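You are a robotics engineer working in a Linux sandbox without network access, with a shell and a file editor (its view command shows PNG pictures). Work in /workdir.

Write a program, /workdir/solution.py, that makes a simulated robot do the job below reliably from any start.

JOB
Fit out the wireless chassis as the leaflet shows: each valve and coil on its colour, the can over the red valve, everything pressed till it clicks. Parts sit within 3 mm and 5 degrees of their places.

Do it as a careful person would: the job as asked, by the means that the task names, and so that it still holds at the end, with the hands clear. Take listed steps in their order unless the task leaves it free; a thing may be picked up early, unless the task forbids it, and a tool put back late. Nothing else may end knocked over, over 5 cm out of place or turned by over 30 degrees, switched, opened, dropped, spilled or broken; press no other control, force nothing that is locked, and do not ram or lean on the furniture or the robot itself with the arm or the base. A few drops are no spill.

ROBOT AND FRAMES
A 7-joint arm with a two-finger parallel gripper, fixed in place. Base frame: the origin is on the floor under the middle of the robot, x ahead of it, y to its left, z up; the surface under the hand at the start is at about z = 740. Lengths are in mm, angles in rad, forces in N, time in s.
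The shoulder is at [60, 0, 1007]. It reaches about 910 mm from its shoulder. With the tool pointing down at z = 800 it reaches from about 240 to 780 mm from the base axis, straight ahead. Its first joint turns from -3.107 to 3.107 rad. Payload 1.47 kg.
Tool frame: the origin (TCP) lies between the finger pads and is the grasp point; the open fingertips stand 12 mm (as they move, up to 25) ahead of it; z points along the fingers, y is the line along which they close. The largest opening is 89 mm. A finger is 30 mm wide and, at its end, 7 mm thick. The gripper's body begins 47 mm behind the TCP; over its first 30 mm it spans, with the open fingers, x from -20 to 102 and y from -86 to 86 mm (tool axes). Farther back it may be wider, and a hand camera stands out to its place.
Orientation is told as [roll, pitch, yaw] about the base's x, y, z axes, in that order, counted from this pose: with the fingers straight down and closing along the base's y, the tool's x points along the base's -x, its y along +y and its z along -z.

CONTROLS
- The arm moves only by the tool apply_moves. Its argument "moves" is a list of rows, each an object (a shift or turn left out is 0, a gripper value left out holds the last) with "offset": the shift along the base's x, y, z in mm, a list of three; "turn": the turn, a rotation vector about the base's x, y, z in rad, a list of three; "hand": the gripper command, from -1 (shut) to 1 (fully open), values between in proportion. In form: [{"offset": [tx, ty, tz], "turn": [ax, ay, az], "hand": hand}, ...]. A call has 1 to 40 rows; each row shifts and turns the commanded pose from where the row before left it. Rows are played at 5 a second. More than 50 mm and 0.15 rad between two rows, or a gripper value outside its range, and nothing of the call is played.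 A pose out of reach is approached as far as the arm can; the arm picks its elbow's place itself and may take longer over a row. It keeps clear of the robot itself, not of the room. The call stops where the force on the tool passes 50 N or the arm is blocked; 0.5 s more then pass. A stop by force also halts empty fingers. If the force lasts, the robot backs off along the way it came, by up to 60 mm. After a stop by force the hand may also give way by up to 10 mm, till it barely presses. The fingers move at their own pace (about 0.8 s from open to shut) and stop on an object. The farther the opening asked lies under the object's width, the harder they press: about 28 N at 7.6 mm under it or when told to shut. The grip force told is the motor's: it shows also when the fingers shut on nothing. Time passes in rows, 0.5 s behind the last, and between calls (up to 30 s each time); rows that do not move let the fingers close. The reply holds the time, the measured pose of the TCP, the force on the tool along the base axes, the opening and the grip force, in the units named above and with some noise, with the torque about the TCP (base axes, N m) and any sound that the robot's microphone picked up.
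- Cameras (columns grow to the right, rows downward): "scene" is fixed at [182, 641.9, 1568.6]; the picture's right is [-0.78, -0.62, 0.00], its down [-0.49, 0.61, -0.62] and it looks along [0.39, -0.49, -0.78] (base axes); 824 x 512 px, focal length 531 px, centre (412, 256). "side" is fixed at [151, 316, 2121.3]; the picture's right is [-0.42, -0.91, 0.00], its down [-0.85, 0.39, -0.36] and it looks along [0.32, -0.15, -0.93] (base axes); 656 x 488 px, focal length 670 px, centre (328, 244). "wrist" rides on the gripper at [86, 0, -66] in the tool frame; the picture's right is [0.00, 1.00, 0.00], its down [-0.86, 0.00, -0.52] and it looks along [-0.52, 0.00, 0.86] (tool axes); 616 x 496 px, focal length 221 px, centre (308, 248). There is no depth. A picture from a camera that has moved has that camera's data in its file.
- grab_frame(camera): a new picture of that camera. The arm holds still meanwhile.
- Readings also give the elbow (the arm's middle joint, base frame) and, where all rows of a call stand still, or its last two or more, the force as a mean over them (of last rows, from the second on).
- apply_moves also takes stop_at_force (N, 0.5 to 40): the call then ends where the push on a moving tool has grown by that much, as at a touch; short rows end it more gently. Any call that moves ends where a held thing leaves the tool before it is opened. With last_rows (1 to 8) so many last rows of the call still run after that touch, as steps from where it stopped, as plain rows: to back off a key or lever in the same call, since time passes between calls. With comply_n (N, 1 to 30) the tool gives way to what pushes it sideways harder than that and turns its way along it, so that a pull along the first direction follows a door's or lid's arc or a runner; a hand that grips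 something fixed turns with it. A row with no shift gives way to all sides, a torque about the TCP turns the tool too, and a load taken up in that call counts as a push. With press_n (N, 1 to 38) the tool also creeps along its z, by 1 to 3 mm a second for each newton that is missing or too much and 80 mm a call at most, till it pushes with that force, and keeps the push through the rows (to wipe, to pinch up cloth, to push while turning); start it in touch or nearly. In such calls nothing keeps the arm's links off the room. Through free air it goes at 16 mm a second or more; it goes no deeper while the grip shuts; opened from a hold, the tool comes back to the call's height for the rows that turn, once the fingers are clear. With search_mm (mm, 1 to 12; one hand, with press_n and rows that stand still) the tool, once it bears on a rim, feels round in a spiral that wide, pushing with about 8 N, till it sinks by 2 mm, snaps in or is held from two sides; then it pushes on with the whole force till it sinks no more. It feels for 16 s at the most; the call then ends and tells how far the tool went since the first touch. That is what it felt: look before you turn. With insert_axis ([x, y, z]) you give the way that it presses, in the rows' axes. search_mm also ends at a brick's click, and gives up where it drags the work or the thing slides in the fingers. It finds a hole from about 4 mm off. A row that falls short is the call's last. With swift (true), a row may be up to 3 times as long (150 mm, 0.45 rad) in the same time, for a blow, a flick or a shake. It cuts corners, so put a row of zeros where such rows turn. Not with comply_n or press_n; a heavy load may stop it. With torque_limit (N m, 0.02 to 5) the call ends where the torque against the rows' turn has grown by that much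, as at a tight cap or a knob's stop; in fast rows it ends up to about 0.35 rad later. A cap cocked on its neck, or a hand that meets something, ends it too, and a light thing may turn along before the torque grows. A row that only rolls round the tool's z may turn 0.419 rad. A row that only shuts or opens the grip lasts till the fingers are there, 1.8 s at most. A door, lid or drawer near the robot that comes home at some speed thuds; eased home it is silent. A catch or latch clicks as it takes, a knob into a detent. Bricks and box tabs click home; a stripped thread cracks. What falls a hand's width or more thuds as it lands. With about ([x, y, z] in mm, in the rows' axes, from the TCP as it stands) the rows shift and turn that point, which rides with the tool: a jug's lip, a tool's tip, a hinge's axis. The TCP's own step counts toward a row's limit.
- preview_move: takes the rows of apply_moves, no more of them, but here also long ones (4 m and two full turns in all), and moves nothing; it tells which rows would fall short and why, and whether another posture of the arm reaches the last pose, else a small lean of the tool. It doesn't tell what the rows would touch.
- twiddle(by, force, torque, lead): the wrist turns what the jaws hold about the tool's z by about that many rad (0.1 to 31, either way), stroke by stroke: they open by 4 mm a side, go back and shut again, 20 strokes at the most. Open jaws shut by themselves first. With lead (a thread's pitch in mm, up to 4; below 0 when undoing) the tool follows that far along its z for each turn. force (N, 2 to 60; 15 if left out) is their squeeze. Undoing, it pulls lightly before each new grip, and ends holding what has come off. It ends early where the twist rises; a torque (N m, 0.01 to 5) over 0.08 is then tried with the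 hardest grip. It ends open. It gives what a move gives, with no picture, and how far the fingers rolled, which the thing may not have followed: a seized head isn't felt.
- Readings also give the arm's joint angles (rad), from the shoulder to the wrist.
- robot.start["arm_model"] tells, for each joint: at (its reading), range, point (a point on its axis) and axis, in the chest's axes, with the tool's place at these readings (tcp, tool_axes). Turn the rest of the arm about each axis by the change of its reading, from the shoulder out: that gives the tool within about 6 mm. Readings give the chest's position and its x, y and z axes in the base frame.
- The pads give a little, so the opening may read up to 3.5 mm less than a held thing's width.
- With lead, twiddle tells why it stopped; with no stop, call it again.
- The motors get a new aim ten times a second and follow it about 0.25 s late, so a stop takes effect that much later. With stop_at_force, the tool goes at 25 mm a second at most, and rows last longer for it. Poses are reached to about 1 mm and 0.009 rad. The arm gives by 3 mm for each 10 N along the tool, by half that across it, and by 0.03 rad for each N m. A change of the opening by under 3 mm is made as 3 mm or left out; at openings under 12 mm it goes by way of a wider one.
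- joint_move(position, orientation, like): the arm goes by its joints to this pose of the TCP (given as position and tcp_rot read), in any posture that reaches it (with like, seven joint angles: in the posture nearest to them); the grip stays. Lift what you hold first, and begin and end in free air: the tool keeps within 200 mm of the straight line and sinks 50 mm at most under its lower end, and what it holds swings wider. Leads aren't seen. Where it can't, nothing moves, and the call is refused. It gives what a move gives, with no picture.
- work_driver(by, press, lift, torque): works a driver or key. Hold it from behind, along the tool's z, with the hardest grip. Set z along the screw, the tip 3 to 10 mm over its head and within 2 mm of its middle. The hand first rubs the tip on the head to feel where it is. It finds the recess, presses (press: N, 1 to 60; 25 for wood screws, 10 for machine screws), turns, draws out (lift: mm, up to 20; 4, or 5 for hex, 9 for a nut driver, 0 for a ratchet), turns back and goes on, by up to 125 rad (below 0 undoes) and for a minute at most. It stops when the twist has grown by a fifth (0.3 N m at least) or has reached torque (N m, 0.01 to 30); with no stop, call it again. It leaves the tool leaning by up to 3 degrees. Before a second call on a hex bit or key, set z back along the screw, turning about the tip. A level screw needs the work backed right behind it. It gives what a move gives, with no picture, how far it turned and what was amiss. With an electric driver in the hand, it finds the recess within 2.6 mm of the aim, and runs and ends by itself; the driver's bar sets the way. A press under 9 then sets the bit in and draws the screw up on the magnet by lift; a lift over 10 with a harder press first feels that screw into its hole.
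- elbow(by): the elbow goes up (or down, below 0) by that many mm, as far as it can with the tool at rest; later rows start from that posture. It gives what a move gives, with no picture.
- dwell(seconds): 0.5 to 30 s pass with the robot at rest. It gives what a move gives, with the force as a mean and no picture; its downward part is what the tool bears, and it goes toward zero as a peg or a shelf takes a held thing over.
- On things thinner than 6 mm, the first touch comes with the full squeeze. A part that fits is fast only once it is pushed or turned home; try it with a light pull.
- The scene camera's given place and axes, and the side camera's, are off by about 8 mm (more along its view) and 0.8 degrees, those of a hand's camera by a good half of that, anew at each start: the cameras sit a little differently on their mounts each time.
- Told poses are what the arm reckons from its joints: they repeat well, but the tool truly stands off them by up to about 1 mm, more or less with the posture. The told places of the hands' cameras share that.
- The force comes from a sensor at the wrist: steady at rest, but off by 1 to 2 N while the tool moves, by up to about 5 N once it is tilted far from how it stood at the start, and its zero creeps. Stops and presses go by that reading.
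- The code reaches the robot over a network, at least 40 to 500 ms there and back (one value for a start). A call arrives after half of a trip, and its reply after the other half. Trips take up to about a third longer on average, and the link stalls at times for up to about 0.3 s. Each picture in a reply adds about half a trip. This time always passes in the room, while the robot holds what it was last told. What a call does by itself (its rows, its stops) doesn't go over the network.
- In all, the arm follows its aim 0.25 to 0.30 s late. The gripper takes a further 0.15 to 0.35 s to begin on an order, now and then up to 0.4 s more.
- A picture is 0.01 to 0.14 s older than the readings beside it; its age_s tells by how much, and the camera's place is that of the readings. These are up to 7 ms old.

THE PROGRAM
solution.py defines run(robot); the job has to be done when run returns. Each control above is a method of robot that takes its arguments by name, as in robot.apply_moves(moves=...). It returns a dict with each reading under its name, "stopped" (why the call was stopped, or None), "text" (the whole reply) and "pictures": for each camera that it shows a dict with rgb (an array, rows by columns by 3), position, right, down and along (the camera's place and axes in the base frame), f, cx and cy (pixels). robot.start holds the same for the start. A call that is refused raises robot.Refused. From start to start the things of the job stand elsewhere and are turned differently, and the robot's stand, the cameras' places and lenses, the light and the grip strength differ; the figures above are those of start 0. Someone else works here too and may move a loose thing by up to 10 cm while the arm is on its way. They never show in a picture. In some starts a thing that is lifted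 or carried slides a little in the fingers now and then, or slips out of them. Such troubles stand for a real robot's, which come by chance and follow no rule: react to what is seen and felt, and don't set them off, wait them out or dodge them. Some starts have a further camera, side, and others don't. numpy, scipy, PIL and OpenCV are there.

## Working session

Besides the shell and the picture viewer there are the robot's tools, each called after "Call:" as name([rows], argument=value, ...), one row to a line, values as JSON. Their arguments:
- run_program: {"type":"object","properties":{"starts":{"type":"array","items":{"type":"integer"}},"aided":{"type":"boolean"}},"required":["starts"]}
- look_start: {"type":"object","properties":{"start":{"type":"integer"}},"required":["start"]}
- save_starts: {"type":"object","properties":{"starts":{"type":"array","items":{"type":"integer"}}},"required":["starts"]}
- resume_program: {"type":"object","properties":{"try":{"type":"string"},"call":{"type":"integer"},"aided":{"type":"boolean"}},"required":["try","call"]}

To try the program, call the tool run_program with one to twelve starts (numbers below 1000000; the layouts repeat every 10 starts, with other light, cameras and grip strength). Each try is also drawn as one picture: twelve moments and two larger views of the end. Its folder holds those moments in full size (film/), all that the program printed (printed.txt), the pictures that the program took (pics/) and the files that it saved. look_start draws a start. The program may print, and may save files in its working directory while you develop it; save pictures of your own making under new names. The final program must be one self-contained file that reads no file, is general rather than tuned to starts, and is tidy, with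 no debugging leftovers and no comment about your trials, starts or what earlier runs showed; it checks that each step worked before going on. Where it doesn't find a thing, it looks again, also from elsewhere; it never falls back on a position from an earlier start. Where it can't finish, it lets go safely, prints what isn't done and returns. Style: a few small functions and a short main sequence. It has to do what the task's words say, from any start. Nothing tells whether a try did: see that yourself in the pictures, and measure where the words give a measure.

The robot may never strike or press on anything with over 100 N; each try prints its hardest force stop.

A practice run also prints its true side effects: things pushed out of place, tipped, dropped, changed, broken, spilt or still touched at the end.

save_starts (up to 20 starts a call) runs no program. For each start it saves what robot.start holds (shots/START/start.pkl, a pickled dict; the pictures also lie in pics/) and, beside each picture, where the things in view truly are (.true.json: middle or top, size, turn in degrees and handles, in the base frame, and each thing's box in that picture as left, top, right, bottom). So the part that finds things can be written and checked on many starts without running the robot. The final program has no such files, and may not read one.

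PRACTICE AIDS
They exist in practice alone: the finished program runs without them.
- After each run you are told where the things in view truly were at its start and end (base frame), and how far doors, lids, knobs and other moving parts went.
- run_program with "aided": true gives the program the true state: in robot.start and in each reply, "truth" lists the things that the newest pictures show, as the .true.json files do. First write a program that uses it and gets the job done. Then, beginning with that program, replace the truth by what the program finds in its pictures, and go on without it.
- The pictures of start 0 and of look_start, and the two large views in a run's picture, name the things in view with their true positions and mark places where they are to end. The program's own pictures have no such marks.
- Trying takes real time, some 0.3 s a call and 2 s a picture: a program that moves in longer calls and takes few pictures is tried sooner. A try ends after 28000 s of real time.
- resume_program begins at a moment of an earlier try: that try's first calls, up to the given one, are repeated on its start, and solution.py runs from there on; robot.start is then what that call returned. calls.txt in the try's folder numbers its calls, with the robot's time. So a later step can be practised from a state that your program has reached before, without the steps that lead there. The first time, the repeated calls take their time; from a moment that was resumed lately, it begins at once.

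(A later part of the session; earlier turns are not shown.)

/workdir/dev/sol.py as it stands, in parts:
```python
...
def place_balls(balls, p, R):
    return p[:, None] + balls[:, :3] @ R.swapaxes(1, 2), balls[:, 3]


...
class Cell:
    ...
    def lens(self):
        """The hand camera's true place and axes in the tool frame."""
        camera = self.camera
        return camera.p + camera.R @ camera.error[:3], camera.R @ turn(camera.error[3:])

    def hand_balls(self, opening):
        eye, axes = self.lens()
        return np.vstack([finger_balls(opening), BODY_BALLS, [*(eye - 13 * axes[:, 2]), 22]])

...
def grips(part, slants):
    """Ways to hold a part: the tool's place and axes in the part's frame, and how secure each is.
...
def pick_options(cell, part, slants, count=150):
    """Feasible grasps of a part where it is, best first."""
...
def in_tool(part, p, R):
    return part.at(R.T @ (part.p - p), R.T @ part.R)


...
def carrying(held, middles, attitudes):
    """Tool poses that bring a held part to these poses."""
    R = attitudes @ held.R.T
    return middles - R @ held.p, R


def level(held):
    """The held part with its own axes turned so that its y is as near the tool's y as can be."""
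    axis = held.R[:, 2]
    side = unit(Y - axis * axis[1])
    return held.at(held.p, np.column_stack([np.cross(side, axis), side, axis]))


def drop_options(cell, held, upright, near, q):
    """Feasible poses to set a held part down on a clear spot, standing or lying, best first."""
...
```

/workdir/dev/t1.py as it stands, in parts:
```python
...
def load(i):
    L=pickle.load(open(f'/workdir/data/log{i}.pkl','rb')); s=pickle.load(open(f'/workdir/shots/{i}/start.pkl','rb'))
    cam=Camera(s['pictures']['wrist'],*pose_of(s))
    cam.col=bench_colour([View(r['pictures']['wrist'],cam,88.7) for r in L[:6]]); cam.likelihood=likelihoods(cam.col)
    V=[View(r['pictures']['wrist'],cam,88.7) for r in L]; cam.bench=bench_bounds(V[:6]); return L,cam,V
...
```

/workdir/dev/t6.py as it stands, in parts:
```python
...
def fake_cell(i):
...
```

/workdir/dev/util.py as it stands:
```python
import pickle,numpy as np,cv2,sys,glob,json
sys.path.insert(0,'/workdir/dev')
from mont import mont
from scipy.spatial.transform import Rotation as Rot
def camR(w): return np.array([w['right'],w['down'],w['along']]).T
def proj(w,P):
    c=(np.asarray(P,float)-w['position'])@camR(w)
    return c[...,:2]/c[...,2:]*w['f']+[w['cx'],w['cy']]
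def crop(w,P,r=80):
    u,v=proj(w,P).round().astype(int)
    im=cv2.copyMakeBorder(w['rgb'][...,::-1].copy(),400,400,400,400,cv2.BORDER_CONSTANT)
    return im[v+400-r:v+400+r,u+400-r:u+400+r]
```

```bash
cd /workdir && cat src/f_arm.py src/g_cell.py src/h_look.py
```

```text
# ---------------------------------------------------------------- arm

class Arm:
    """Kinematics for many postures at once."""

    def __init__(self, start):
        model, chest, origin = start["arm_model"], np.array(start["chest axes"]).T, start["chest position"]
        self.at = np.array(model["at"])
        self.low, self.high = np.array(model["range"]).T + [[0.15], [-0.15]]
        self.high[[3, 5]] = 2.85, 2.2
        self.points, self.axes = np.array(model["point"]) @ chest.T + origin, unit(np.array(model["axis"]) @ chest.T)
        self.p = chest @ model["tcp"] + origin
        self.R = Rotation.from_matrix(chest @ np.array(model["tool_axes"]).T).as_matrix()

    def forward(self, q):
        """Tool positions and axes, and the joints' points and axes."""
        R, shift, points, axes = np.eye(3)[None], np.zeros((len(q), 3)), [], []
        for point, axis, angle in zip(self.points, self.axes, (q - self.at).T):
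            points.append(R @ point + shift)
            R = R @ about(axis, angle)
            axes.append(R @ axis)
            shift = points[-1] - R @ point
        return R @ self.p + shift, R @ self.R, np.stack(points, 1), np.stack(axes, 1)

    def offset(self, p):
        return (p - self.points[0])[..., :2]

    def radius(self, p):
        return np.linalg.norm(self.offset(p), axis=-1)

    def bearing(self, p):
        return np.arctan2(*self.offset(p).T[::-1])

    def inverse(self, p, R, q=None):
        """Elbow-up postures for these poses, and whether they reach them."""
        if q is None:
            q = np.tile([0, 0.3, 0, 1.6, 0, 1.2, 0.0], (len(p), 1))
            q[:, 0] = self.bearing(p)
            rest = self.forward(q)[1].swapaxes(1, 2) @ R
            q[:, 6] = np.arctan2(rest[:, 1, 0] - rest[:, 0, 1], rest[:, 0, 0] + rest[:, 1, 1])
        for k in range(24):
            tcp, axes, points, hinges = self.forward(q)
            error = np.hstack([(p - tcp) / 300, Rotation.from_matrix(R @ axes.swapaxes(1, 2)).as_rotvec()])
            Jt = np.concatenate([np.cross(hinges, tcp[:, None] - points) / 300, hinges], 2)
            J, pull = Jt.swapaxes(1, 2), -0.5 * q * np.eye(7)[2] * (k < 18)
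            step = pull + rotate(Jt @ np.linalg.inv(J @ Jt + 1e-3 * np.eye(6)), error - rotate(J, pull))
            q = np.clip(q + step / (np.abs(step).max(1, keepdims=True) / 0.4).clip(1), self.low, self.high)
        return q, (np.linalg.norm(error, axis=1) < 0.003) & (q[:, 3] > 0.45)

    def balls(self, q):
        """Centres and radii of balls that cover the wrist, forearm and elbow."""
        points, axes = self.forward(q)[2:]
        forearm = points[:, 4, None] - axes[:, 4, None] * np.arange(0, 350, 68)[:, None]
        return np.concatenate([forearm, points[:, 3, None]], 1), np.array([58, 52, 50, 50, 55, 60, 70])


def finger_balls(opening):
    """Rows of (x, y, z, radius) in the tool frame that cover the fingers and their links."""
    tip, w = finger_tip(opening), opening / 2
    one = [(x, w + 3.5, tip - z, 4) for x in (-11.8, -4, 4, 11.8) for z in (3.2, 12, 22, 33)]
    one += [(0, w + y, tip - z, r) for y, z, r in ((7, 16, 8), (7, 28, 8), (8, 39, 11), (15, 49, 14), (28, 60, 13), (38, 72, 13))]
    return np.vstack([one, np.multiply(one, [1, -1, 1, 1])])


BODY_BALLS = np.array([(x, y, -54, 8) for x in (-14, 5, 23) for y in (-44, -22, 0, 22, 44)]
                      + [(4, y, -76, 29) for y in (-26, 0, 26)]
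                      + [(0, y, z, r) for y in (-17, 17) for z, r in ((-105, 36), (-140, 39))]
                      + [(0, 0, z, 46) for z in (-170, -215, -260)] + [(-42, 0, -99, 28), (58, 0, -104, 14)], float)


def part_balls(part):
    reach = max(part.length / 2 - part.radius, 0)
    centres = part.world(np.outer(np.linspace(-reach, reach, 5), Z))
    return np.column_stack([centres, np.full(5, part.radius * 1.25)])


def place_balls(balls, p, R):
    return p[:, None] + balls[:, :3] @ R.swapaxes(1, 2), balls[:, 3]


def gaps(centres, radii, things):
    """For each row of balls, the least gap to the things."""
    gap = np.full(len(centres), np.inf)
    for thing in things:
        size = max(np.linalg.norm(np.abs(s.middle) + s.half) for s in thing.solids)
        near = np.linalg.norm(centres - thing.p, axis=-1) - radii < size + 45
        apart = np.full(near.shape, np.inf)
        apart[near] = thing.distance(centres[near])
        gap = np.minimum(gap, (apart - radii).min(1))
    return gap


class Setback(Exception):
    """A step did not work out, and has to be begun again from a fresh look."""


class Cell:
    """The robot, and what is known of the things round it."""

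    def __init__(self, robot):
        self.robot, self.arm = robot, Arm(robot.start)
        self.read(robot.start)
        self.camera = Camera(robot.start["pictures"]["wrist"], self.p, self.R)
        self.fixtures, self.parts, self.clicked = {}, {}, set()
        self.held = None

    def read(self, reply):
        self.p, self.R = np.array(reply["position"], float), Rotation.from_euler("xyz", reply["tcp_rot"]).as_matrix() @ TOOL_DOWN
        self.q, self.opening = np.array(reply["joint angles"], float), reply["grip_width"]
        self.force, self.stopped = np.array(reply["wrist_force"], float), reply["stopped"]
        self.heard = str(reply.get("sound", ""))
        extra = {k: v for k, v in reply.items() if k not in KNOWN_KEYS}  #dbg
        if extra or self.stopped: note("   reply", self.stopped, extra)  #dbg
        self.truth = reply.get("truth")  #dbg
        self.reply = reply  #dbg

    def things(self, but=None):
        return [t for t in (*self.fixtures.values(), *self.parts.values()) if t.name != but]

    def lens(self):
        """The hand camera's true place and axes in the tool frame."""
        camera = self.camera
        return camera.p + camera.R @ camera.error[:3], camera.R @ turn(camera.error[3:])

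    def hand_balls(self, opening):
        eye, axes = self.lens()
        return np.vstack([finger_balls(opening), BODY_BALLS, [*(eye - 13 * axes[:, 2]), 22]])

    def room(self, centres, radii, but=None):
        """For each row of balls, the gap to the things and the bench's sides, and that to its top."""
        gap = gaps(centres, radii, self.things(but))
        if self.camera.bench is not None:
            (_, right), (_, left) = self.camera.bench
            gap = np.minimum(gap, (np.minimum(centres[..., 1] - right, left - centres[..., 1]) + 40 - radii).min(1))
        return gap, (centres[..., 2] - radii).min(1) - TABLE_Z

    def photo(self):
        reply = self.robot.grab_frame(camera="wrist")
        self.truth = reply.get("truth")  #dbg
        return View(reply["pictures"]["wrist"], self.camera, self.opening)

    def play(self, rows, **options):
        try:
            self.read(self.robot.apply_moves(moves=rows, **options))
        except self.robot.Refused as refusal:
            raise Setback(f"a move was refused: {refusal}")
        self.check_hold()

    def check_hold(self):
        if self.held is not None and self.opening < 0.5 * self.held.waist[2]:
            name, self.held = self.held.name, None
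            raise Setback(f"the {name} slipped out of the fingers")

    def slide(self, p, R=None, step=20.0, **options):
        """Moves the tool along a straight line."""
        shift = p - self.p
        spin = Rotation.from_matrix((self.R if R is None else R) @ self.R.T).as_rotvec()
        n = int(np.clip(np.ceil(max(np.linalg.norm(shift) / step, np.linalg.norm(spin) / 0.1)), 1, 40))
        self.play([{"offset": (shift / n).tolist(), "turn": (spin / n).tolist()}] * n, **options)

    def set_opening(self, opening):
        self.play([{"hand": float(np.clip(opening / 44.3 - 1, -1, 1))}, {}])

    def clear_way(self, start, end):
        """Whether the arm, hand and load stay clear of everything between two postures."""
        share = np.linspace(0, 1, 4 + int(np.abs(end - start).max() / 0.04))[1:-1]
        q = start + share[:, None] * (end - start)
        balls = self.hand_balls(self.opening)
        if self.held is not None:
            balls = np.vstack([balls, part_balls(self.held)])
        p, R = self.arm.forward(q)[:2]
        but = self.held and self.held.name
        gap = np.min([*self.room(*place_balls(balls, p, R), but), *self.room(*self.arm.balls(q), but)], 0)
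        from_ends = np.minimum(share, 1 - share) * np.abs(end - start).max()
        return (gap > np.minimum(35, 2 + 100 * from_ends)).all()

    def route(self, goal):
        """Postures that lead to the goal without touching anything, or None."""
        ends = np.array([self.q, goal])
        p, R = self.arm.forward(ends)[:2]
        ways = [[goal]]
        for rise in (70, 140, 240):
            inward = np.c_[unit(self.arm.offset(p)), [0, 0]] * (self.arm.radius(p)[:, None] > 600) * rise / 2
            (first, last), reached = self.arm.inverse(p + rise * Z - inward, R, ends)
            ways += [[first, goal]] * int(reached[0]) + [[last, goal]] * int(reached[1]) + [[first, last, goal]] * int(reached.all())
        first, last = (np.r_[q[0], -0.2, 0, 1.9, 0, 1.2, q[6]] for q in ends)
        ways += [[first, goal], [last, goal], [first, last, goal]]
        return next((way for way in ways if all(map(self.clear_way, [self.q] + way, way))), None)

    def travel(self, goal):
        """Goes to a posture; False if there is no way there."""
        way = self.route(goal)
        if way is None or len(way) > 1: note("   route", way and len(way))  #dbg
        for q in way or []:
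            p, R = (a[0] for a in self.arm.forward(q[None])[:2])
            angles = Rotation.from_matrix(R @ TOOL_DOWN).as_euler("xyz")
            try:
                self.read(self.robot.joint_move(position=p.tolist(), orientation=angles.tolist(), like=q.tolist()))
            except self.robot.Refused as refusal:
                note("   refused", q.round(2), refusal)  #dbg
                return False
            self.check_hold()
            if np.abs(self.q - q).max() > 0.4: note("   posture differs", q.round(2), self.q)  #dbg
            if np.linalg.norm(self.p - p) > 8:
                raise Setback("the arm was stopped on its way")
        return way is not None


# ---------------------------------------------------------------- looking

def aimed(cell, target, distance, yaw, lean):
    """Tool poses that have the target well in the hand camera's picture; yaw 0 puts the camera outward."""
    R = about(Z, cell.arm.bearing(target) + PI + yaw) @ about(Y, lean) @ TOOL_DOWN
    eye, axes = cell.lens()
    sight = R @ axes @ about(X, 0.3) @ Z
    return target - np.asarray(distance)[..., None] * sight - R @ eye, R, sight


def shoot(cell, target, distance, yaw, lean):
    """One picture from just this direction, as a list that is empty if the arm can't get there."""
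    p, R, _ = aimed(cell, target, distance, yaw, lean)
    q, reached = cell.arm.inverse(p[None], R[None])
    return [cell.photo()] if reached[0] and cell.travel(q[0]) else []


def sweep(cell, height=400.0):
    """Pictures of the whole bench."""
    views = []
    stops = [(430, -0.75), (680, -0.5), (680, 0.05), (680, 0.6), (430, 0.8), (430, 0.0)]
    for radius, bearing in stops:
        target = cell.arm.points[0] * [1, 1, 0] + about(Z, bearing) @ X * radius + Z * TABLE_Z
        views += shoot(cell, target, height, 0.0, 0.3)
    return views


def close_views(cell, target, name, distance=195.0, count=2):
    """Pictures of a place from well differing, unobstructed directions."""
    distances, yaws, leans = grid([distance, 1.3 * distance], np.radians(np.arange(-150, 151, 30)), np.arange(-0.5, 1.0, 0.2)).T
    p, R, sight = aimed(cell, target, distances, yaws, leans)
    q, usable = cell.arm.inverse(p, R)
    usable &= np.min([*cell.room(*place_balls(cell.hand_balls(cell.opening), p, R)), *cell.room(*cell.arm.balls(q))], 0) > 25
    line = target - sight[:, None] * np.arange(25, 160, 15)[:, None]
    cost = (distances - distance) / 25 + 3 * (gaps(line, 12.0, cell.things(name)) < 0) + 6 * (sight[:, 2] + 0.8).clip(0)
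    views = []
    while len(views) < count and usable.any():
        k = np.where(usable, cost + 0.7 * np.abs(q - cell.q).max(1), np.inf).argmin()
        usable[k] = False
        if cell.travel(q[k]):
            views.append(cell.photo())
            cost += 40 * (sight @ sight[k] - 0.72).clip(0)
    return views


def calibrate(cell, views):
    """Finds the chassis, and with it where the hand camera truly sits."""
    for view in views:
        view.clear()
    chassis = find_fixture(views, CHASSIS, ((300, -400), (780, 400)), np.arange(36) * PI / 18)
    cell.fixtures["chassis"] = chassis
    close = []
    for yaw, lean in ((0, 0.2), (1.5, -0.15), (1.5, 0.65), (2.7, 0.2), (-1.5, 0.65), (-1.5, -0.15)):
        close += shoot(cell, chassis.world(Z * DECK), 260.0, yaw, lean)
    views = views + [view.clear() for view in close]
    chassis = fit(views, chassis, (20, 20, 1, 0, 0, 0.1), (14, 10, 7, 5, 3, 2, 2), camera_spread=(10, 10, 10, 0.02, 0.02, 0.02))
    note("calibrated", cell.camera.error.round(3), chassis.p.round(1), chassis.agreed, len(views))  #dbg
    if len(close) < 4 or chassis.agreed < 250 * len(views):
        raise Setback("the chassis was not made out")
    cell.fixtures["chassis"] = chassis


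def find_fixtures(cell, views):
    wanted = ((LEAFLET, ((780, -400), (1060, 400)), np.radians(np.arange(-130, -49, 10))),
              (SPEAKER, ((800, -750), (1060, 750)), np.radians(np.arange(-130, -49, 10))),
              (RACK, ((300, -600), (850, 600)), np.radians(np.arange(0, 180, 10))))
    for thing, area, yaws in wanted:
        for view in views:
            view.expect(cell.things(thing.name))
        cell.fixtures[thing.name] = find_fixture(views, thing, area, yaws)


def find_loose(cell, views):
    """Finds all parts that are not yet on their seats."""
    loose = [part for part in PARTS if part.name not in cell.clicked]
    for part in loose:
        cell.parts.pop(part.name, None)
    for view in views:
        view.expect(cell.things())
    (x0, y0), (x1, y1) = cell.camera.bench
    places = grid(np.arange(x0 + 10, min(x1, 960), 8.0), np.arange(y0 + 10, y1 - 10, 8.0))
    found = find_all(views, loose, places, list(cell.fixtures.values()))
    cell.parts.update({name: part for name, part in found.items() if convincing(part)})
    for part in found.values(): report(cell, "survey", part)  #dbg


def convincing(part):
    return part.pixels > 150 and part.total > 1.5 * part.pixels


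def survey(cell):
    """Calibrates the camera and finds everything."""
    cell.set_opening(89)
    views = sweep(cell)
    views += shoot(cell, np.array([850.0, 330.0, TABLE_Z + 60]), 480.0, 2.2, -0.45)
    views += shoot(cell, np.array([850.0, -330.0, TABLE_Z + 60]), 480.0, -2.2, -0.45)
    cell.camera.likelihood = likelihoods(bench_colour(views[:6]))
    cell.camera.bench = bench_bounds(views)
    for view in views:
        view.clear()
    find_fixtures(cell, views)
    calibrate(cell, views)
    find_fixtures(cell, views)
    note("fixtures", cell.camera.bench.ravel(), [(t.name, t.p.round(), np.degrees(np.arctan2(t.R[1, 0], t.R[0, 0])).round()) for t in cell.fixtures.values()])  #dbg
    find_loose(cell, views)


def locate(cell, name):
    """Takes a close look at a part, and searches more and more widely if it isn't where it was."""
    cell.set_opening(89)
    for attempt in range(4):
        if name in cell.parts:
            last = cell.parts[name]
            views = [view.expect(cell.things(name)) for view in close_views(cell, last.p, name)]
            for reach in (24, 130) if views else ():
                part = find_part(views, last, around(last.p, reach), list(cell.fixtures.values()))
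                report(cell, f"look{reach}", part)  #dbg
                if convincing(part):
                    cell.parts[name] = part
                    if np.linalg.norm(part.p - last.p) < 30:
                        return part
                    break
            else:
                del cell.parts[name]
        if name not in cell.parts:
            find_loose(cell, sweep(cell, 400.0 - 30 * attempt))
    raise Setback(f"the {name} is not to be seen")
```

```bash
cd /workdir && cat src/i_plan.py dev/t6.py dev/build.py
```

```text
# ---------------------------------------------------------------- planning

BACK_OFF = 65.0


def seat_pose(cell, name):
    """Where a part's middle is to end, and how far it goes over or into its fitting."""
    part = next(part for part in PARTS if part.name == name)
    floor, depth = {"knob": (2.0, 12.0), "coil": (0.8, 17.6), "valve": (1.2, 9.3), "can": (0.8, 9.7)}[name.split()[-1]]
    where = SEATS["red valve" if name == "can" else name]
    return cell.fixtures["chassis"].world([*where, DECK + floor + part.length / 2]), depth


def grips(part, slants):
    """Ways to hold a part: the tool's place and axes in the part's frame, and how secure each is.

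    A slant of 0 holds it from its top; above 0 the part's top leans toward the camera.
    """
    low, high, width = part.waist
    stations = np.linspace(low, high, 7)[1:-1] - part.length / 2
    slant, station, bite = grid(slants, stations, (2, 5, 8, 12, 16)).T
    R = about(Y, slant) @ TOOL_DOWN
    p = station[:, None] * Z - R[:, :, 2] * (finger_tip(width) - bite)[:, None]
    axis = np.outer(np.linspace(low, high, 25) - part.length / 2, Z)
    local = (axis - p[:, None]) @ R
    on_pad = (np.abs(local[..., 0]) < 14) & (np.abs(local[..., 2] - finger_tip(width) + 19) < 18)
    contact = on_pad.mean(1) * (high - low)
    off_middle = np.abs(on_pad @ axis[:, 2]) / on_pad.sum(1).clip(1)
    deep = (finger_tip(width) - local[..., 2]).clip(0, 12) * on_pad
    palm = part.at(np.zeros(3), np.eye(3)).distance(place_balls(BODY_BALLS, p, R)[0]) - BODY_BALLS[:, 3]
    keep = (contact >= 11) & (palm.min(1) > 8) & (deep.max(1) > 5)
    merit = contact.clip(0, 24) / 8 + deep.sum(1) / on_pad.sum(1).clip(1) / 4 - off_middle / 20
    return p[keep], R[keep], slant[keep], merit[keep]


def hand_room(cell, part, p, R, spare):
    """The hand's least gap to the things and to the bench, as it comes in open and closes."""
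    width = part.waist[2]
    balls = np.vstack([cell.hand_balls(width + spare), finger_balls(width)])
    gap, height = cell.room(*place_balls(balls, p, R), part.name)
    for back in (20, 42, BACK_OFF):
        gap = np.minimum(gap, cell.room(*place_balls(cell.hand_balls(width + spare), p - back * R[:, :, 2], R), part.name)[0])
    return gap, height


def reachable(cell, p, R):
    """Postures a little before these poses, and whether the arm can go in and up again from there."""
    q, fine = cell.arm.inverse(p, R)
    lifted = cell.arm.inverse(p + 50 * Z, R, q)[1]
    before, backed = cell.arm.inverse(p - BACK_OFF * R[:, :, 2], R, q)
    return before, fine & lifted & backed & (np.min(cell.room(*cell.arm.balls(q)), 0) > 15)


def pick_options(cell, part, slants, count=150):
    """Feasible grasps of a part where it is, best first."""
    p, R, slant, merit = grips(part, slants)
    if abs(part.R[2, 2]) > 0.7:
        rolls = about(Z, np.arange(24) * PI / 12)
    else:
        top = part.R.T @ Z
        rolls = about(Z, np.arctan2(top[1], top[0]) + grid((0, PI), (-0.35, -0.18, 0, 0.18, 0.35)).sum(1))
    g, k = grid(np.arange(len(p)), np.arange(len(rolls))).T
    axes = part.R @ rolls[k] @ R[g]
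    places = part.world(rotate(rolls[k], p[g]))
    lowest = (place_balls(finger_balls(part.waist[2] + 16), places, axes)[0][..., 2].min(1) - 4) - TABLE_Z
    keep = (axes[:, 2, 2] < -0.3) & (lowest > 1.5)
    g, axes, places = g[keep], axes[keep], places[keep]
    options = []
    for spare, penalty in ((18, 0.0), (9, 1.0)) if len(g) else ():
        gap, height = hand_room(cell, part, places, axes, spare)
        body = cell.room(*place_balls(cell.hand_balls(0)[-len(BODY_BALLS) - 1:], places, axes), part.name)[1]
        score = (merit[g] + gap.clip(None, 10) / 4 + height.clip(None, 4) / 3 + body.clip(None, 20) / 10
                 - 4 * np.abs(axes[:, 2, 1]) - penalty)
        free = np.nonzero((gap > 1) & (height > 1.5) & (body > 6))[0]
        kinds = {}
        for i in free[np.argsort(-score[free])]:
            kinds.setdefault(tuple(axes[i].round(2).flat), []).append(i)
        best = np.array([i for kind in kinds.values() for i in kind[:2]], int)[:count * 2]
        if len(best):
            q, fine = reachable(cell, places[best], axes[best])
            options += [dict(p=places[i], R=axes[i], q=posture, spare=spare, slant=slant[g[i]], score=score[i])
                        for i, posture in zip(best[fine], q[fine])]
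    return sorted(options, key=lambda option: -option["score"])


def in_tool(part, p, R):
    return part.at(R.T @ (part.p - p), R.T @ part.R)


def in_base(held, p, R):
    return held.at(p + R @ held.p, R @ held.R)


def carrying(held, middles, attitudes):
    """Tool poses that bring a held part to these poses."""
    R = attitudes @ held.R.T
    return middles - R @ held.p, R


def level(held):
    """The held part with its own axes turned so that its y is as near the tool's y as can be."""
    axis = held.R[:, 2]
    side = unit(Y - axis * axis[1])
    return held.at(held.p, np.column_stack([np.cross(side, axis), side, axis]))


def drop_options(cell, held, upright, near, q):
    """Feasible poses to set a held part down on a clear spot, standing or lying, best first."""
    held = level(held)
    (x0, y0), (x1, y1) = cell.camera.bench
    spots = grid(np.arange(x0 + 90, 760, 30.0), np.arange(y0 + 110, y1 - 110, 30.0), [TABLE_Z + 10])
    spots = spots[(cell.arm.radius(spots) > 340) & (cell.arm.radius(spots) < 640)]
    free = np.min([thing.distance(spots) for thing in cell.things(held.name)], 0) - held.length / 2 * (not upright)
    merit = free.clip(None, 110) / 25 - np.linalg.norm(spots - near, axis=1) / 200 - np.abs(cell.arm.radius(spots) - 500) / 150
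    best = np.argsort(-np.where(free > 45, merit, -np.inf))[:60]
    spots[:, 2] = TABLE_Z + (held.length / 2 if upright else held.radius)
    lie = about(Y, -PI / 2 * np.sign(held.R[2, 0]) * (not upright))
    spot, yaw = grid(best, np.arange(12)).T
    p, R = carrying(held, spots[spot], about(Z, yaw * PI / 6) @ lie)
    gap, height = hand_room(cell, held, p, R, 30)
    body = cell.room(*place_balls(cell.hand_balls(0)[-len(BODY_BALLS) - 1:], p, R), held.name)[1]
    score = merit[spot] + gap.clip(None, 40) / 15
    keep = np.nonzero((gap > 14) & (height > 1.5) & (body > 10) & (free[spot] > 45))[0]
    keep = keep[np.argsort(-score[keep])][:250]
    if not len(keep):
        return []
    fine = reachable(cell, p[keep], R[keep])[1]
    above, reached = cell.arm.inverse(p[keep] + 50 * Z, R[keep])
    score = score[keep] - 0.4 * np.abs(above - q).max(1) - 0.5 * np.abs(above[:, 4])
    return [dict(p=p[keep[i]], R=R[keep[i]], q=above[i]) for i in np.argsort(-score) if fine[i] and reached[i]]


def seat_options(cell, held, q):
    """Feasible poses that have a held part on its seat, best first."""
    middle, depth = seat_pose(cell, held.name)
    p, R = carrying(level(held), middle, about(Z, np.arange(36) * PI / 18))
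    gap = hand_room(cell, held, p, R, 10)[0]
    hover = p + (depth + HOVER + (70 if held.name == "can" else 0)) * Z
    above, reached = cell.arm.inverse(hover, R)
    score = gap.clip(None, 12) / 3 - 0.3 * np.abs(above - q).max(1) - 2 * (np.abs(above[:, 6]) - 2.3).clip(0)
    fine = reached & reachable(cell, p, R)[1] & (gap > 1)
    return [dict(p=p[i], R=R[i], q=above[i], gap=gap[i]) for i in np.argsort(-score) if fine[i]]


HOVER = 14.0


def plan(cell, part):
    """Grasps for the next step with a part, and whether that is to seat, stand or lay it."""
    if part.R[2, 2] > 0.9:
        options = [option for option in pick_options(cell, part, [0.0])[:12]
                   if seat_options(cell, in_tool(part, option["p"], option["R"]), option["q"])]
        if options:
            return options, "seat"
    for goal, slants in (("stand", np.radians([-45, -35, -20, 0, 20, 35, 50, 58, 65, 72])),
                         ("lay", np.radians(np.r_[-150:-20:15, 60:151:15]))):
        options, verdicts = [], {}
        for option in pick_options(cell, part, slants):
            held = in_tool(part, option["p"], option["R"])
            key = tuple(np.r_[held.p, option["slant"]].round(1))
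            if key not in verdicts and len(verdicts) < 12:
                verdicts[key] = bool(drop_options(cell, held, goal == "stand", part.p, option["q"]))
            if verdicts.get(key):
                options.append(option)
            if len(options) == 3:
                break
        if options:
            return options, goal
    raise Setback(f"there is no way to take hold of the {part.name}")

from t3 import *
class Fake:
    class Refused(Exception): pass
def fake_cell(i):
    s=pickle.load(open(f'/workdir/shots/{i}/start.pkl','rb')); r=Fake(); r.start=s; cell=Cell(r)
    L,cam,V=load(i); _,_,cam.error=pickle.load(open(f'data/cal{i}.pkl','rb')); cell.camera=cam; T=truths(L)
    fx,G=pickle.load(open(f'data/fit{i}.pkl','rb')); FX={t.name:t for t in (CHASSIS,RACK,LEAFLET,SPEAKER)}
    cell.fixtures['chassis']=CHASSIS.at(*fx['chassis'])
    for n in ('rack','leaflet','loudspeaker'):
        t=T[n][0]; cell.fixtures[n]=FX[n].at(t['centre'][:2]+[740],about(Z,np.radians(t['yaw'])))
    for p in PARTS: cell.parts[p.name]=p.at(*G[p.name])
    return cell
if __name__=='__main__':
  for i in map(int,sys.argv[1:]):
    cell=fake_cell(i); o=f'{i}:'
    for p in PARTS:
        t=time.time(); part=cell.parts[p.name]
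        if 'knob' in p.name: part=part.at(np.r_[part.p[:2],750],np.eye(3))
        try:
            opts,goal=plan(cell,part); b=opts[0]
            o+=f' {p.name[:8]} {goal} {np.degrees(b["slant"]):.0f} s{b["score"]:.1f} sp{b["spare"]} {time.time()-t:.0f}s |'
        except Setback as e: o+=f' {p.name} FAIL {part.p.round()}|'
        cell.parts[p.name]=p.at(seat_pose(cell,p.name)[0],np.eye(3))
    print(o,flush=True)
import glob,json,sys,os
os.chdir('/workdir')
def source():
    s=''.join(open(f).read() for f in sorted(glob.glob('src/*.py')))
    P=json.load(open('dev/paints.json'))
    rows=['    "%s": ((%.2f, %.3f, %.3f), (%.2f, %.3f, %.3f), (%.2f, %.2f, %.2f)),'%(k,*v[0],*v[1],*v[2]) for k,v in P.items()]
    return s.replace('@@PAINTS@@','\n'.join(rows))
if __name__=='__main__':
    s=source(); open('dev/sol.py','w').write(s)
    if len(sys.argv)>1:
        open('solution.py','w').write(s+''.join(open(f).read() for f in sys.argv[1:] if f!='-'))
```

View /workdir/start0/pics/000_scene.png

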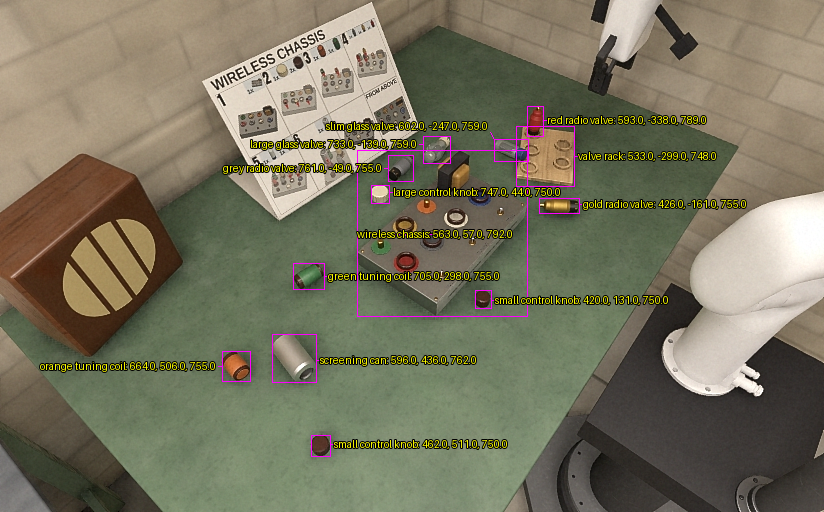

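```bash
cd /workdir && cat dev/t3.py dev/t1.py; ls v runs runs/* | head -80; python3 -c "
import json
d=json.load(open('shots/0/pics/000_scene.true.json'))
print(json.dumps(d)[:3000])"
```

```text
from t1 import *
ALIAS={'large control knob':'large knob','small control knob':'small knob','orange tuning coil':'orange coil','green tuning coil':'green coil','grey radio valve':'grey valve','gold radio valve':'gold valve','red radio valve':'red valve','slim glass valve':'slim valve','large glass valve':'large valve','screening can':'can','valve rack':'rack','wireless leaflet':'leaflet','extension loudspeaker':'loudspeaker','wireless chassis':'chassis'}
def truths(L):
    T={}
    for r in L:
        for t in r['truth']:
            k=ALIAS.get(t['name']); 
            if k and not any(np.linalg.norm(np.subtract(t['centre'],o['centre']))<5 for o in T.setdefault(k,[])): T[k].append(t)
    return T
def err(T,f):
    ts=T.get(f.name.replace('other ',''))
    if not ts: return np.full(3,99),{'tilt':0,'yaw':0}
    t=min(ts,key=lambda t:np.linalg.norm(f.p-t['centre'])); return f.p-t['centre'],t
if __name__=='__main__':
  for i in map(int,sys.argv[1:]):
    L,cam,V=load(i); p,R,cam.error=pickle.load(open(f'data/cal{i}.pkl','rb')); c=CHASSIS.at(p,R); T=truths(L); t=time.time()
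    S=V[:6]; fx=[c]
    for v in S: v.expect(fx)
    for th,area,yaws in ((LEAFLET,((780,-400),(1060,400)),np.radians(np.arange(-130,-49,10))),(SPEAKER,((780,-700),(1060,700)),np.arange(18)*PI/18),(RACK,((300,-600),(850,600)),np.arange(18)*PI/18)):
        f=find_fixture(S,th,area,yaws); fx.append(f)
        e,tt=err(T,f); print(i,f.name,f.p.round(),e[:2].round(),np.degrees(np.arctan2(f.R[1,0],f.R[0,0])).round(),tt['yaw'],end=' | ')
        for v in S: v.draw(f)
    t1=time.time()
    F=find_all(S,PARTS,grid(np.arange(260,930,8.),np.arange(-640,680,8.)),fx)
    print(round(t1-t,1),round(time.time()-t1,1))
    G={};ims=[];o=''
    for n,f in F.items():
        e,tt=err(T,f)
        W=[v for v,r in zip(V,L) if 'at' in r and np.linalg.norm(r['at']-tt.get('centre',0))<5]
        for v in W: v.expect(fx+[g for m,g in F.items() if m!=n])
        g=find_part(W,f,around(f.p,24),fx); G[n]=g; e2,_=err(T,g)
        fl=settle(W,flipped(g)); tl=np.degrees(np.arccos(g.R[2,2]))
        bad=np.abs(e).max()>4 or np.abs(e2).max()>2.2 or abs(tl-tt['tilt'])>4 or f.R[:,2]@g.R[:,2]<.97 or (g.total-fl.total)/g.pixels<0.1
        if bad: print('   ',n,e.round(),round(f.total/max(f.pixels,1),1),e2.round(1),round(tl),tt['tilt'],'dot',(f.R[:,2]@g.R[:,2]).round(2),'q',round(g.total/g.pixels,2),round(fl.total/g.pixels,2))
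        o+=' %.1f'%(g.total/g.pixels)
    print('  q',o)
    pickle.dump(({f.name:(f.p,f.R) for f in fx},{n:(g.p,g.R) for n,g in G.items()}),open(f'data/fit{i}.pkl','wb'))
import sys,time; sys.path.insert(0,'/workdir/dev')
from util import *
from base0 import pose_of
from sol import *
def load(i):
    L=pickle.load(open(f'/workdir/data/log{i}.pkl','rb')); s=pickle.load(open(f'/workdir/shots/{i}/start.pkl','rb'))
    cam=Camera(s['pictures']['wrist'],*pose_of(s))
    cam.col=bench_colour([View(r['pictures']['wrist'],cam,88.7) for r in L[:6]]); cam.likelihood=likelihoods(cam.col)
    V=[View(r['pictures']['wrist'],cam,88.7) for r in L]; cam.bench=bench_bounds(V[:6]); return L,cam,V
def overlay(view,things,s=2):
    view.expect(things); im=cv2.resize(view.rgb[...,::-1].clip(0,255).astype(np.uint8),None,fx=s,fy=s,interpolation=cv2.INTER_CUBIC)
    t=cv2.resize(view.paint.astype(np.uint8),None,fx=s,fy=s,interpolation=cv2.INTER_NEAREST)
    im[(t!=np.roll(t,1,0))|(t!=np.roll(t,1,1))]=(255,255,0); return im
if __name__=='__main__':
  out={}
  for i in map(int,sys.argv[1:]):
    L,cam,V=load(i); t=time.time()
    for v in V[:12]: v.clear()
    t1=time.time()
    c=find_fixture(V[:6],CHASSIS,((330,-300),(720,320)),np.arange(36)*PI/18)
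    t2=time.time(); c0=c
    c=fit(V[:12],c,(20,20,1,0,0,.1),(12,9,6,4,3,2),camera_spread=(10,10,10,.02,.02,.02))
    tr=[x for x in L[6]['truth'] if 'chassis' in x['name']][0]
    print(i,cam.bench.ravel(),c0.p.round(),c.p.round(1),np.degrees(np.arctan2(c.R[1,0],c.R[0,0])).round(1),tr['centre'],tr['yaw'],cam.error[:3].round(1),cam.error[3:].round(4),c.agreed,np.round([t1-t,t2-t1,time.time()-t2],1))
    out[i]=(c.p,c.R,cam.error)
    pickle.dump(out[i],open(f'data/cal{i}.pkl','wb'))
  mont([overlay(V[k],[c]) for k in (7,9)],'v/a.png',2,0.8)
runs:
002_start1
003_start0
004_start7
006_start4

runs/002_start1:
pics

runs/003_start0:
calls.txt
film
film.png
log.pkl
pics
printed.txt
solution.py

runs/004_start7:
calls.txt
film
film.png
log.pkl
pics
printed.txt
solution.py

runs/006_start4:
calls.txt
film
film.png
log.pkl
pics
printed.txt
solution.py

v:
a.png
b.png
c.png
{"time_s": 0.0, "things": [{"name": "wireless chassis", "centre": [563.0, 57.0, 792.0], "size": [310.0, 190.0, 104.0], "yaw": -90.0, "tilt": 0, "foot_top_z": [740.0, 844.0], "box": [357, 150, 527, 316]}, {"name": "red radio valve", "centre": [593.0, -338.0, 789.0], "size": [30.0, 30.0, 78.0], "yaw": -167.0, "tilt": 0, "foot_top_z": [750.0, 828.0], "box": [527, 106, 543, 136]}, {"name": "gold radio valve", "centre": [426.0, -161.0, 755.0], "size": [30.0, 30.0, 78.0], "yaw": -56.0, "tilt": 90, "foot_top_z": [736.0, 774.0], "box": [539, 198, 579, 213]}, {"name": "grey radio valve", "centre": [761.0, -49.0, 755.0], "size": [30.0, 30.0, 78.0], "yaw": -85.0, "tilt": 90, "foot_top_z": [740.0, 770.0], "box": [388, 155, 413, 181]}, {"name": "large glass valve", "centre": [733.0, -139.0, 759.0], "size": [41.0, 41.0, 90.0], "yaw": -31.0, "tilt": 82, "foot_top_z": [730.0, 788.0], "box": [423, 136, 450, 163]}, {"name": "slim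 glass valve", "centre": [602.0, -247.0, 759.0], "size": [28.0, 28.0, 84.0], "yaw": 52.0, "tilt": 99, "foot_top_z": [735.0, 783.0], "box": [494, 139, 528, 161]}, {"name": "green tuning coil", "centre": [705.0, 298.0, 755.0], "size": [30.0, 30.0, 50.0], "yaw": 78.0, "tilt": 90, "foot_top_z": [740.0, 770.0], "box": [293, 263, 324, 289]}, {"name": "orange tuning coil", "centre": [664.0, 506.0, 755.0], "size": [30.0, 30.0, 40.0], "yaw": -7.0, "tilt": 90, "foot_top_z": [740.0, 770.0], "box": [222, 351, 250, 381]}, {"name": "small control knob", "centre": [462.0, 511.0, 750.0], "size": [27.0, 27.0, 20.0], "yaw": -66.0, "tilt": 0, "foot_top_z": [740.0, 760.0], "box": [311, 435, 330, 456]}, {"name": "large control knob", "centre": [747.0, 44.0, 750.0], "size": [37.0, 37.0, 20.0], "yaw": -159.0, "tilt": 0, "foot_top_z": [740.0, 760.0], "box": [371, 185, 389, 203]}, {"name": "small control knob", "centre": [420.0, 131.0, 750.0], "size": [27.0, 27.0, 20.0], "yaw": 121.0, "tilt": 0, "foot_top_z": [740.0, 760.0], "box": [475, 290, 491, 308]}, {"name": "screening can", "centre": [596.0, 436.0, 762.0], "size": [44.0, 44.0, 74.0], "yaw": -11.0, "tilt": 90, "foot_top_z": [740.0, 784.0], "box": [272, 334, 316, 382]}, {"name": "valve rack", "centre": [533.0, -299.0, 748.0], "size": [180.0, 124.0, 17.0], "yaw": -63.0, "tilt": 0, "foot_top_z": [740.0, 757.0], "box": [516, 126, 574, 186]}]}
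```

```bash
cd /workdir/dev && export OMP_NUM_THREADS=1 OPENBLAS_NUM_THREADS=1 && cat > t7.py <<'E'
from t6 import *
from collections import Counter
cell=fake_cell(int(sys.argv[1])); part=cell.parts[sys.argv[2]]
print(part.p,part.R[:,2], 'lens',cell.lens()[0])
sl=np.radians([-45,-35,-20,0,20,35,50,58,65,72])
g=grips(part,sl); print('grips',Counter(np.degrees(g[2]).round()))
o=pick_options(cell,part,sl); print('pick',Counter(np.degrees([x['slant'] for x in o]).round()))
seen=set()
for x in o:
    h=in_tool(part,x['p'],x['R']); key=tuple(np.r_[h.p,x['slant']].round(1))
    if key in seen: continue
    seen.add(key)
    hl=level(h); p,R=carrying(hl,np.array([[450,-450,740+h.length/2]]),np.eye(3)[None])
    c,r=place_balls(cell.hand_balls(h.waist[2]+30),p,R); hh=(c[0,:,2]-r-740)
    print(np.degrees(x['slant']).round(),h.p.round(),round(x['score'],1),len(drop_options(cell,h,True,part.p,x['q'])),hh.min().round(),cell.hand_balls(60)[hh.argmin()].round())
    if len(seen)>14: break
E
python3 t7.py 6 "green coil"; python3 t7.py 5 "slim valve"; python3 t7.py 0 "gold valve"
```

```text
Traceback (most recent call last):
  File "/workdir/dev/t7.py", line 3, in <module>
    cell=fake_cell(int(sys.argv[1])); part=cell.parts[sys.argv[2]]
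  File "/workdir/dev/t6.py", line 6, in fake_cell
    L,cam,V=load(i); _,_,cam.error=pickle.load(open(f'data/cal{i}.pkl','rb')); cell.camera=cam; T=truths(L)
            ~~~~^^^
  File "/workdir/dev/t1.py", line 6, in load
    L=pickle.load(open(f'/workdir/data/log{i}.pkl','rb')); s=pickle.load(open(f'/workdir/shots/{i}/start.pkl','rb'))
                  ~~~~^^^^^^^^^^^^^^^^^^^^^^^^^^^^^^^^^^
FileNotFoundError: [Errno 2] No such file or directory: '/workdir/data/log6.pkl'
Traceback (most recent call last):
  File "/workdir/dev/t7.py", line 3, in <module>
    cell=fake_cell(int(sys.argv[1])); part=cell.parts[sys.argv[2]]
  File "/workdir/dev/t6.py", line 6, in fake_cell
    L,cam,V=load(i); _,_,cam.error=pickle.load(open(f'data/cal{i}.pkl','rb')); cell.camera=cam; T=truths(L)
            ~~~~^^^
  File "/workdir/dev/t1.py", line 6, in load
    L=pickle.load(open(f'/workdir/data/log{i}.pkl','rb')); s=pickle.load(open(f'/workdir/shots/{i}/start.pkl','rb'))
                  ~~~~^^^^^^^^^^^^^^^^^^^^^^^^^^^^^^^^^^
FileNotFoundError: [Errno 2] No such file or directory: '/workdir/data/log5.pkl'
Traceback (most recent call last):
  File "/workdir/dev/t7.py", line 3, in <module>
    cell=fake_cell(int(sys.argv[1])); part=cell.parts[sys.argv[2]]
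  File "/workdir/dev/t6.py", line 6, in fake_cell
    L,cam,V=load(i); _,_,cam.error=pickle.load(open(f'data/cal{i}.pkl','rb')); cell.camera=cam; T=truths(L)
            ~~~~^^^
  File "/workdir/dev/t1.py", line 6, in load
    L=pickle.load(open(f'/workdir/data/log{i}.pkl','rb')); s=pickle.load(open(f'/workdir/shots/{i}/start.pkl','rb'))
                  ~~~~^^^^^^^^^^^^^^^^^^^^^^^^^^^^^^^^^^
FileNotFoundError: [Errno 2] No such file or directory: '/workdir/data/log0.pkl'
```

```bash
cd /workdir/dev && export OMP_NUM_THREADS=1 OPENBLAS_NUM_THREADS=1; python3 t7.py 16 "green coil"; python3 t7.py 15 "slim valve"; python3 t7.py 10 "gold valve"
```

```text
[418.60930282 272.26183039 755.51241117] [-0.1122686  -0.99367343 -0.00297939] lens [ 86.61589215   6.24648126 -75.24594992]
grips Counter({np.float64(65.0): 25, np.float64(-45.0): 24, np.float64(-35.0): 24, np.float64(-20.0): 24, np.float64(0.0): 24, np.float64(20.0): 24, np.float64(35.0): 24, np.float64(50.0): 24, np.float64(58.0): 24, np.float64(72.0): 24})
pick Counter({np.float64(72.0): 12, np.float64(65.0): 12, np.float64(-45.0): 4, np.float64(58.0): 2})
72.0 [ 0. -0. 17.] 10.6 0 -7.0 [-42.   0. -99.  28.]
-45.0 [-6.  0. 17.] 10.2 0 6.0 [ 93.   6. -86.  22.]
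72.0 [ 8.  0. 14.] 10.2 0 -16.0 [-42.   0. -99.  28.]
-45.0 [-6. -0. 14.] 10.1 0 4.0 [ 93.   6. -86.  22.]
65.0 [15.  0. 10.] 9.8 0 -9.0 [-42.   0. -99.  28.]
65.0 [15.  0. 13.] 9.7 0 -8.0 [-42.   0. -99.  28.]
72.0 [ 0. -0. 20.] 9.0 0 -6.0 [-42.   0. -99.  28.]
72.0 [ 8.  0. 17.] 8.7 0 -15.0 [-42.   0. -99.  28.]
65.0 [ 8.  0. 16.] 8.6 0 1.0 [-42.   0. -99.  28.]
65.0 [ 8.  0. 19.] 8.4 0 2.0 [-42.   0. -99.  28.]
65.0 [15.  0. 16.] 8.0 0 -6.0 [-42.   0. -99.  28.]
58.0 [14. -0. 14.] 5.6 0 -3.0 [-12.  34.  18.   4.]
[ 454.58911676 -188.68622065  754.98549975] [0.17461809 0.98457255 0.011199  ] lens [ 84.83503515   1.22742239 -67.23897452]
grips Counter({np.float64(65.0): 25, np.float64(-45.0): 24, np.float64(50.0): 24, np.float64(58.0): 24, np.float64(72.0): 24, np.float64(-35.0): 22, np.float64(-20.0): 22, np.float64(0.0): 22, np.float64(35.0): 22, np.float64(20.0): 20})
pick Counter()
[ 426.12918382 -160.1477468   755.35262877] [ 0.82616269  0.56337319 -0.0081156 ] lens [ 90.74416054  -0.74992038 -76.28290163]
grips Counter({np.float64(65.0): 24, np.float64(58.0): 23, np.float64(72.0): 23, np.float64(-45.0): 22, np.float64(50.0): 22, np.float64(35.0): 21, np.float64(-35.0): 20, np.float64(-20.0): 19, np.float64(0.0): 19, np.float64(20.0): 19})
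pick Counter({np.float64(72.0): 12, np.float64(65.0): 12})
72.0 [ 8. -0. 14.] 10.5 0 -1.0 [-42.   0. -99.  28.]
72.0 [ 3.  0. 16.] 10.4 0 3.0 [-42.   0. -99.  28.]
72.0 [ 8.  0. 17.] 8.9 0 -0.0 [-42.   0. -99.  28.]
72.0 [ 3.  0. 19.] 8.8 0 4.0 [-42.   0. -99.  28.]
65.0 [ 7.  0. 16.] 8.5 133 15.0 [-42.   0. -99.  28.]
65.0 [11.  0. 14.] 8.1 117 11.0 [-42.   0. -99.  28.]
65.0 [ 7. -0. 19.] 7.2 134 16.0 [-42.   0. -99.  28.]
65.0 [11. -0. 17.] 7.0 117 12.0 [-42.   0. -99.  28.]
```

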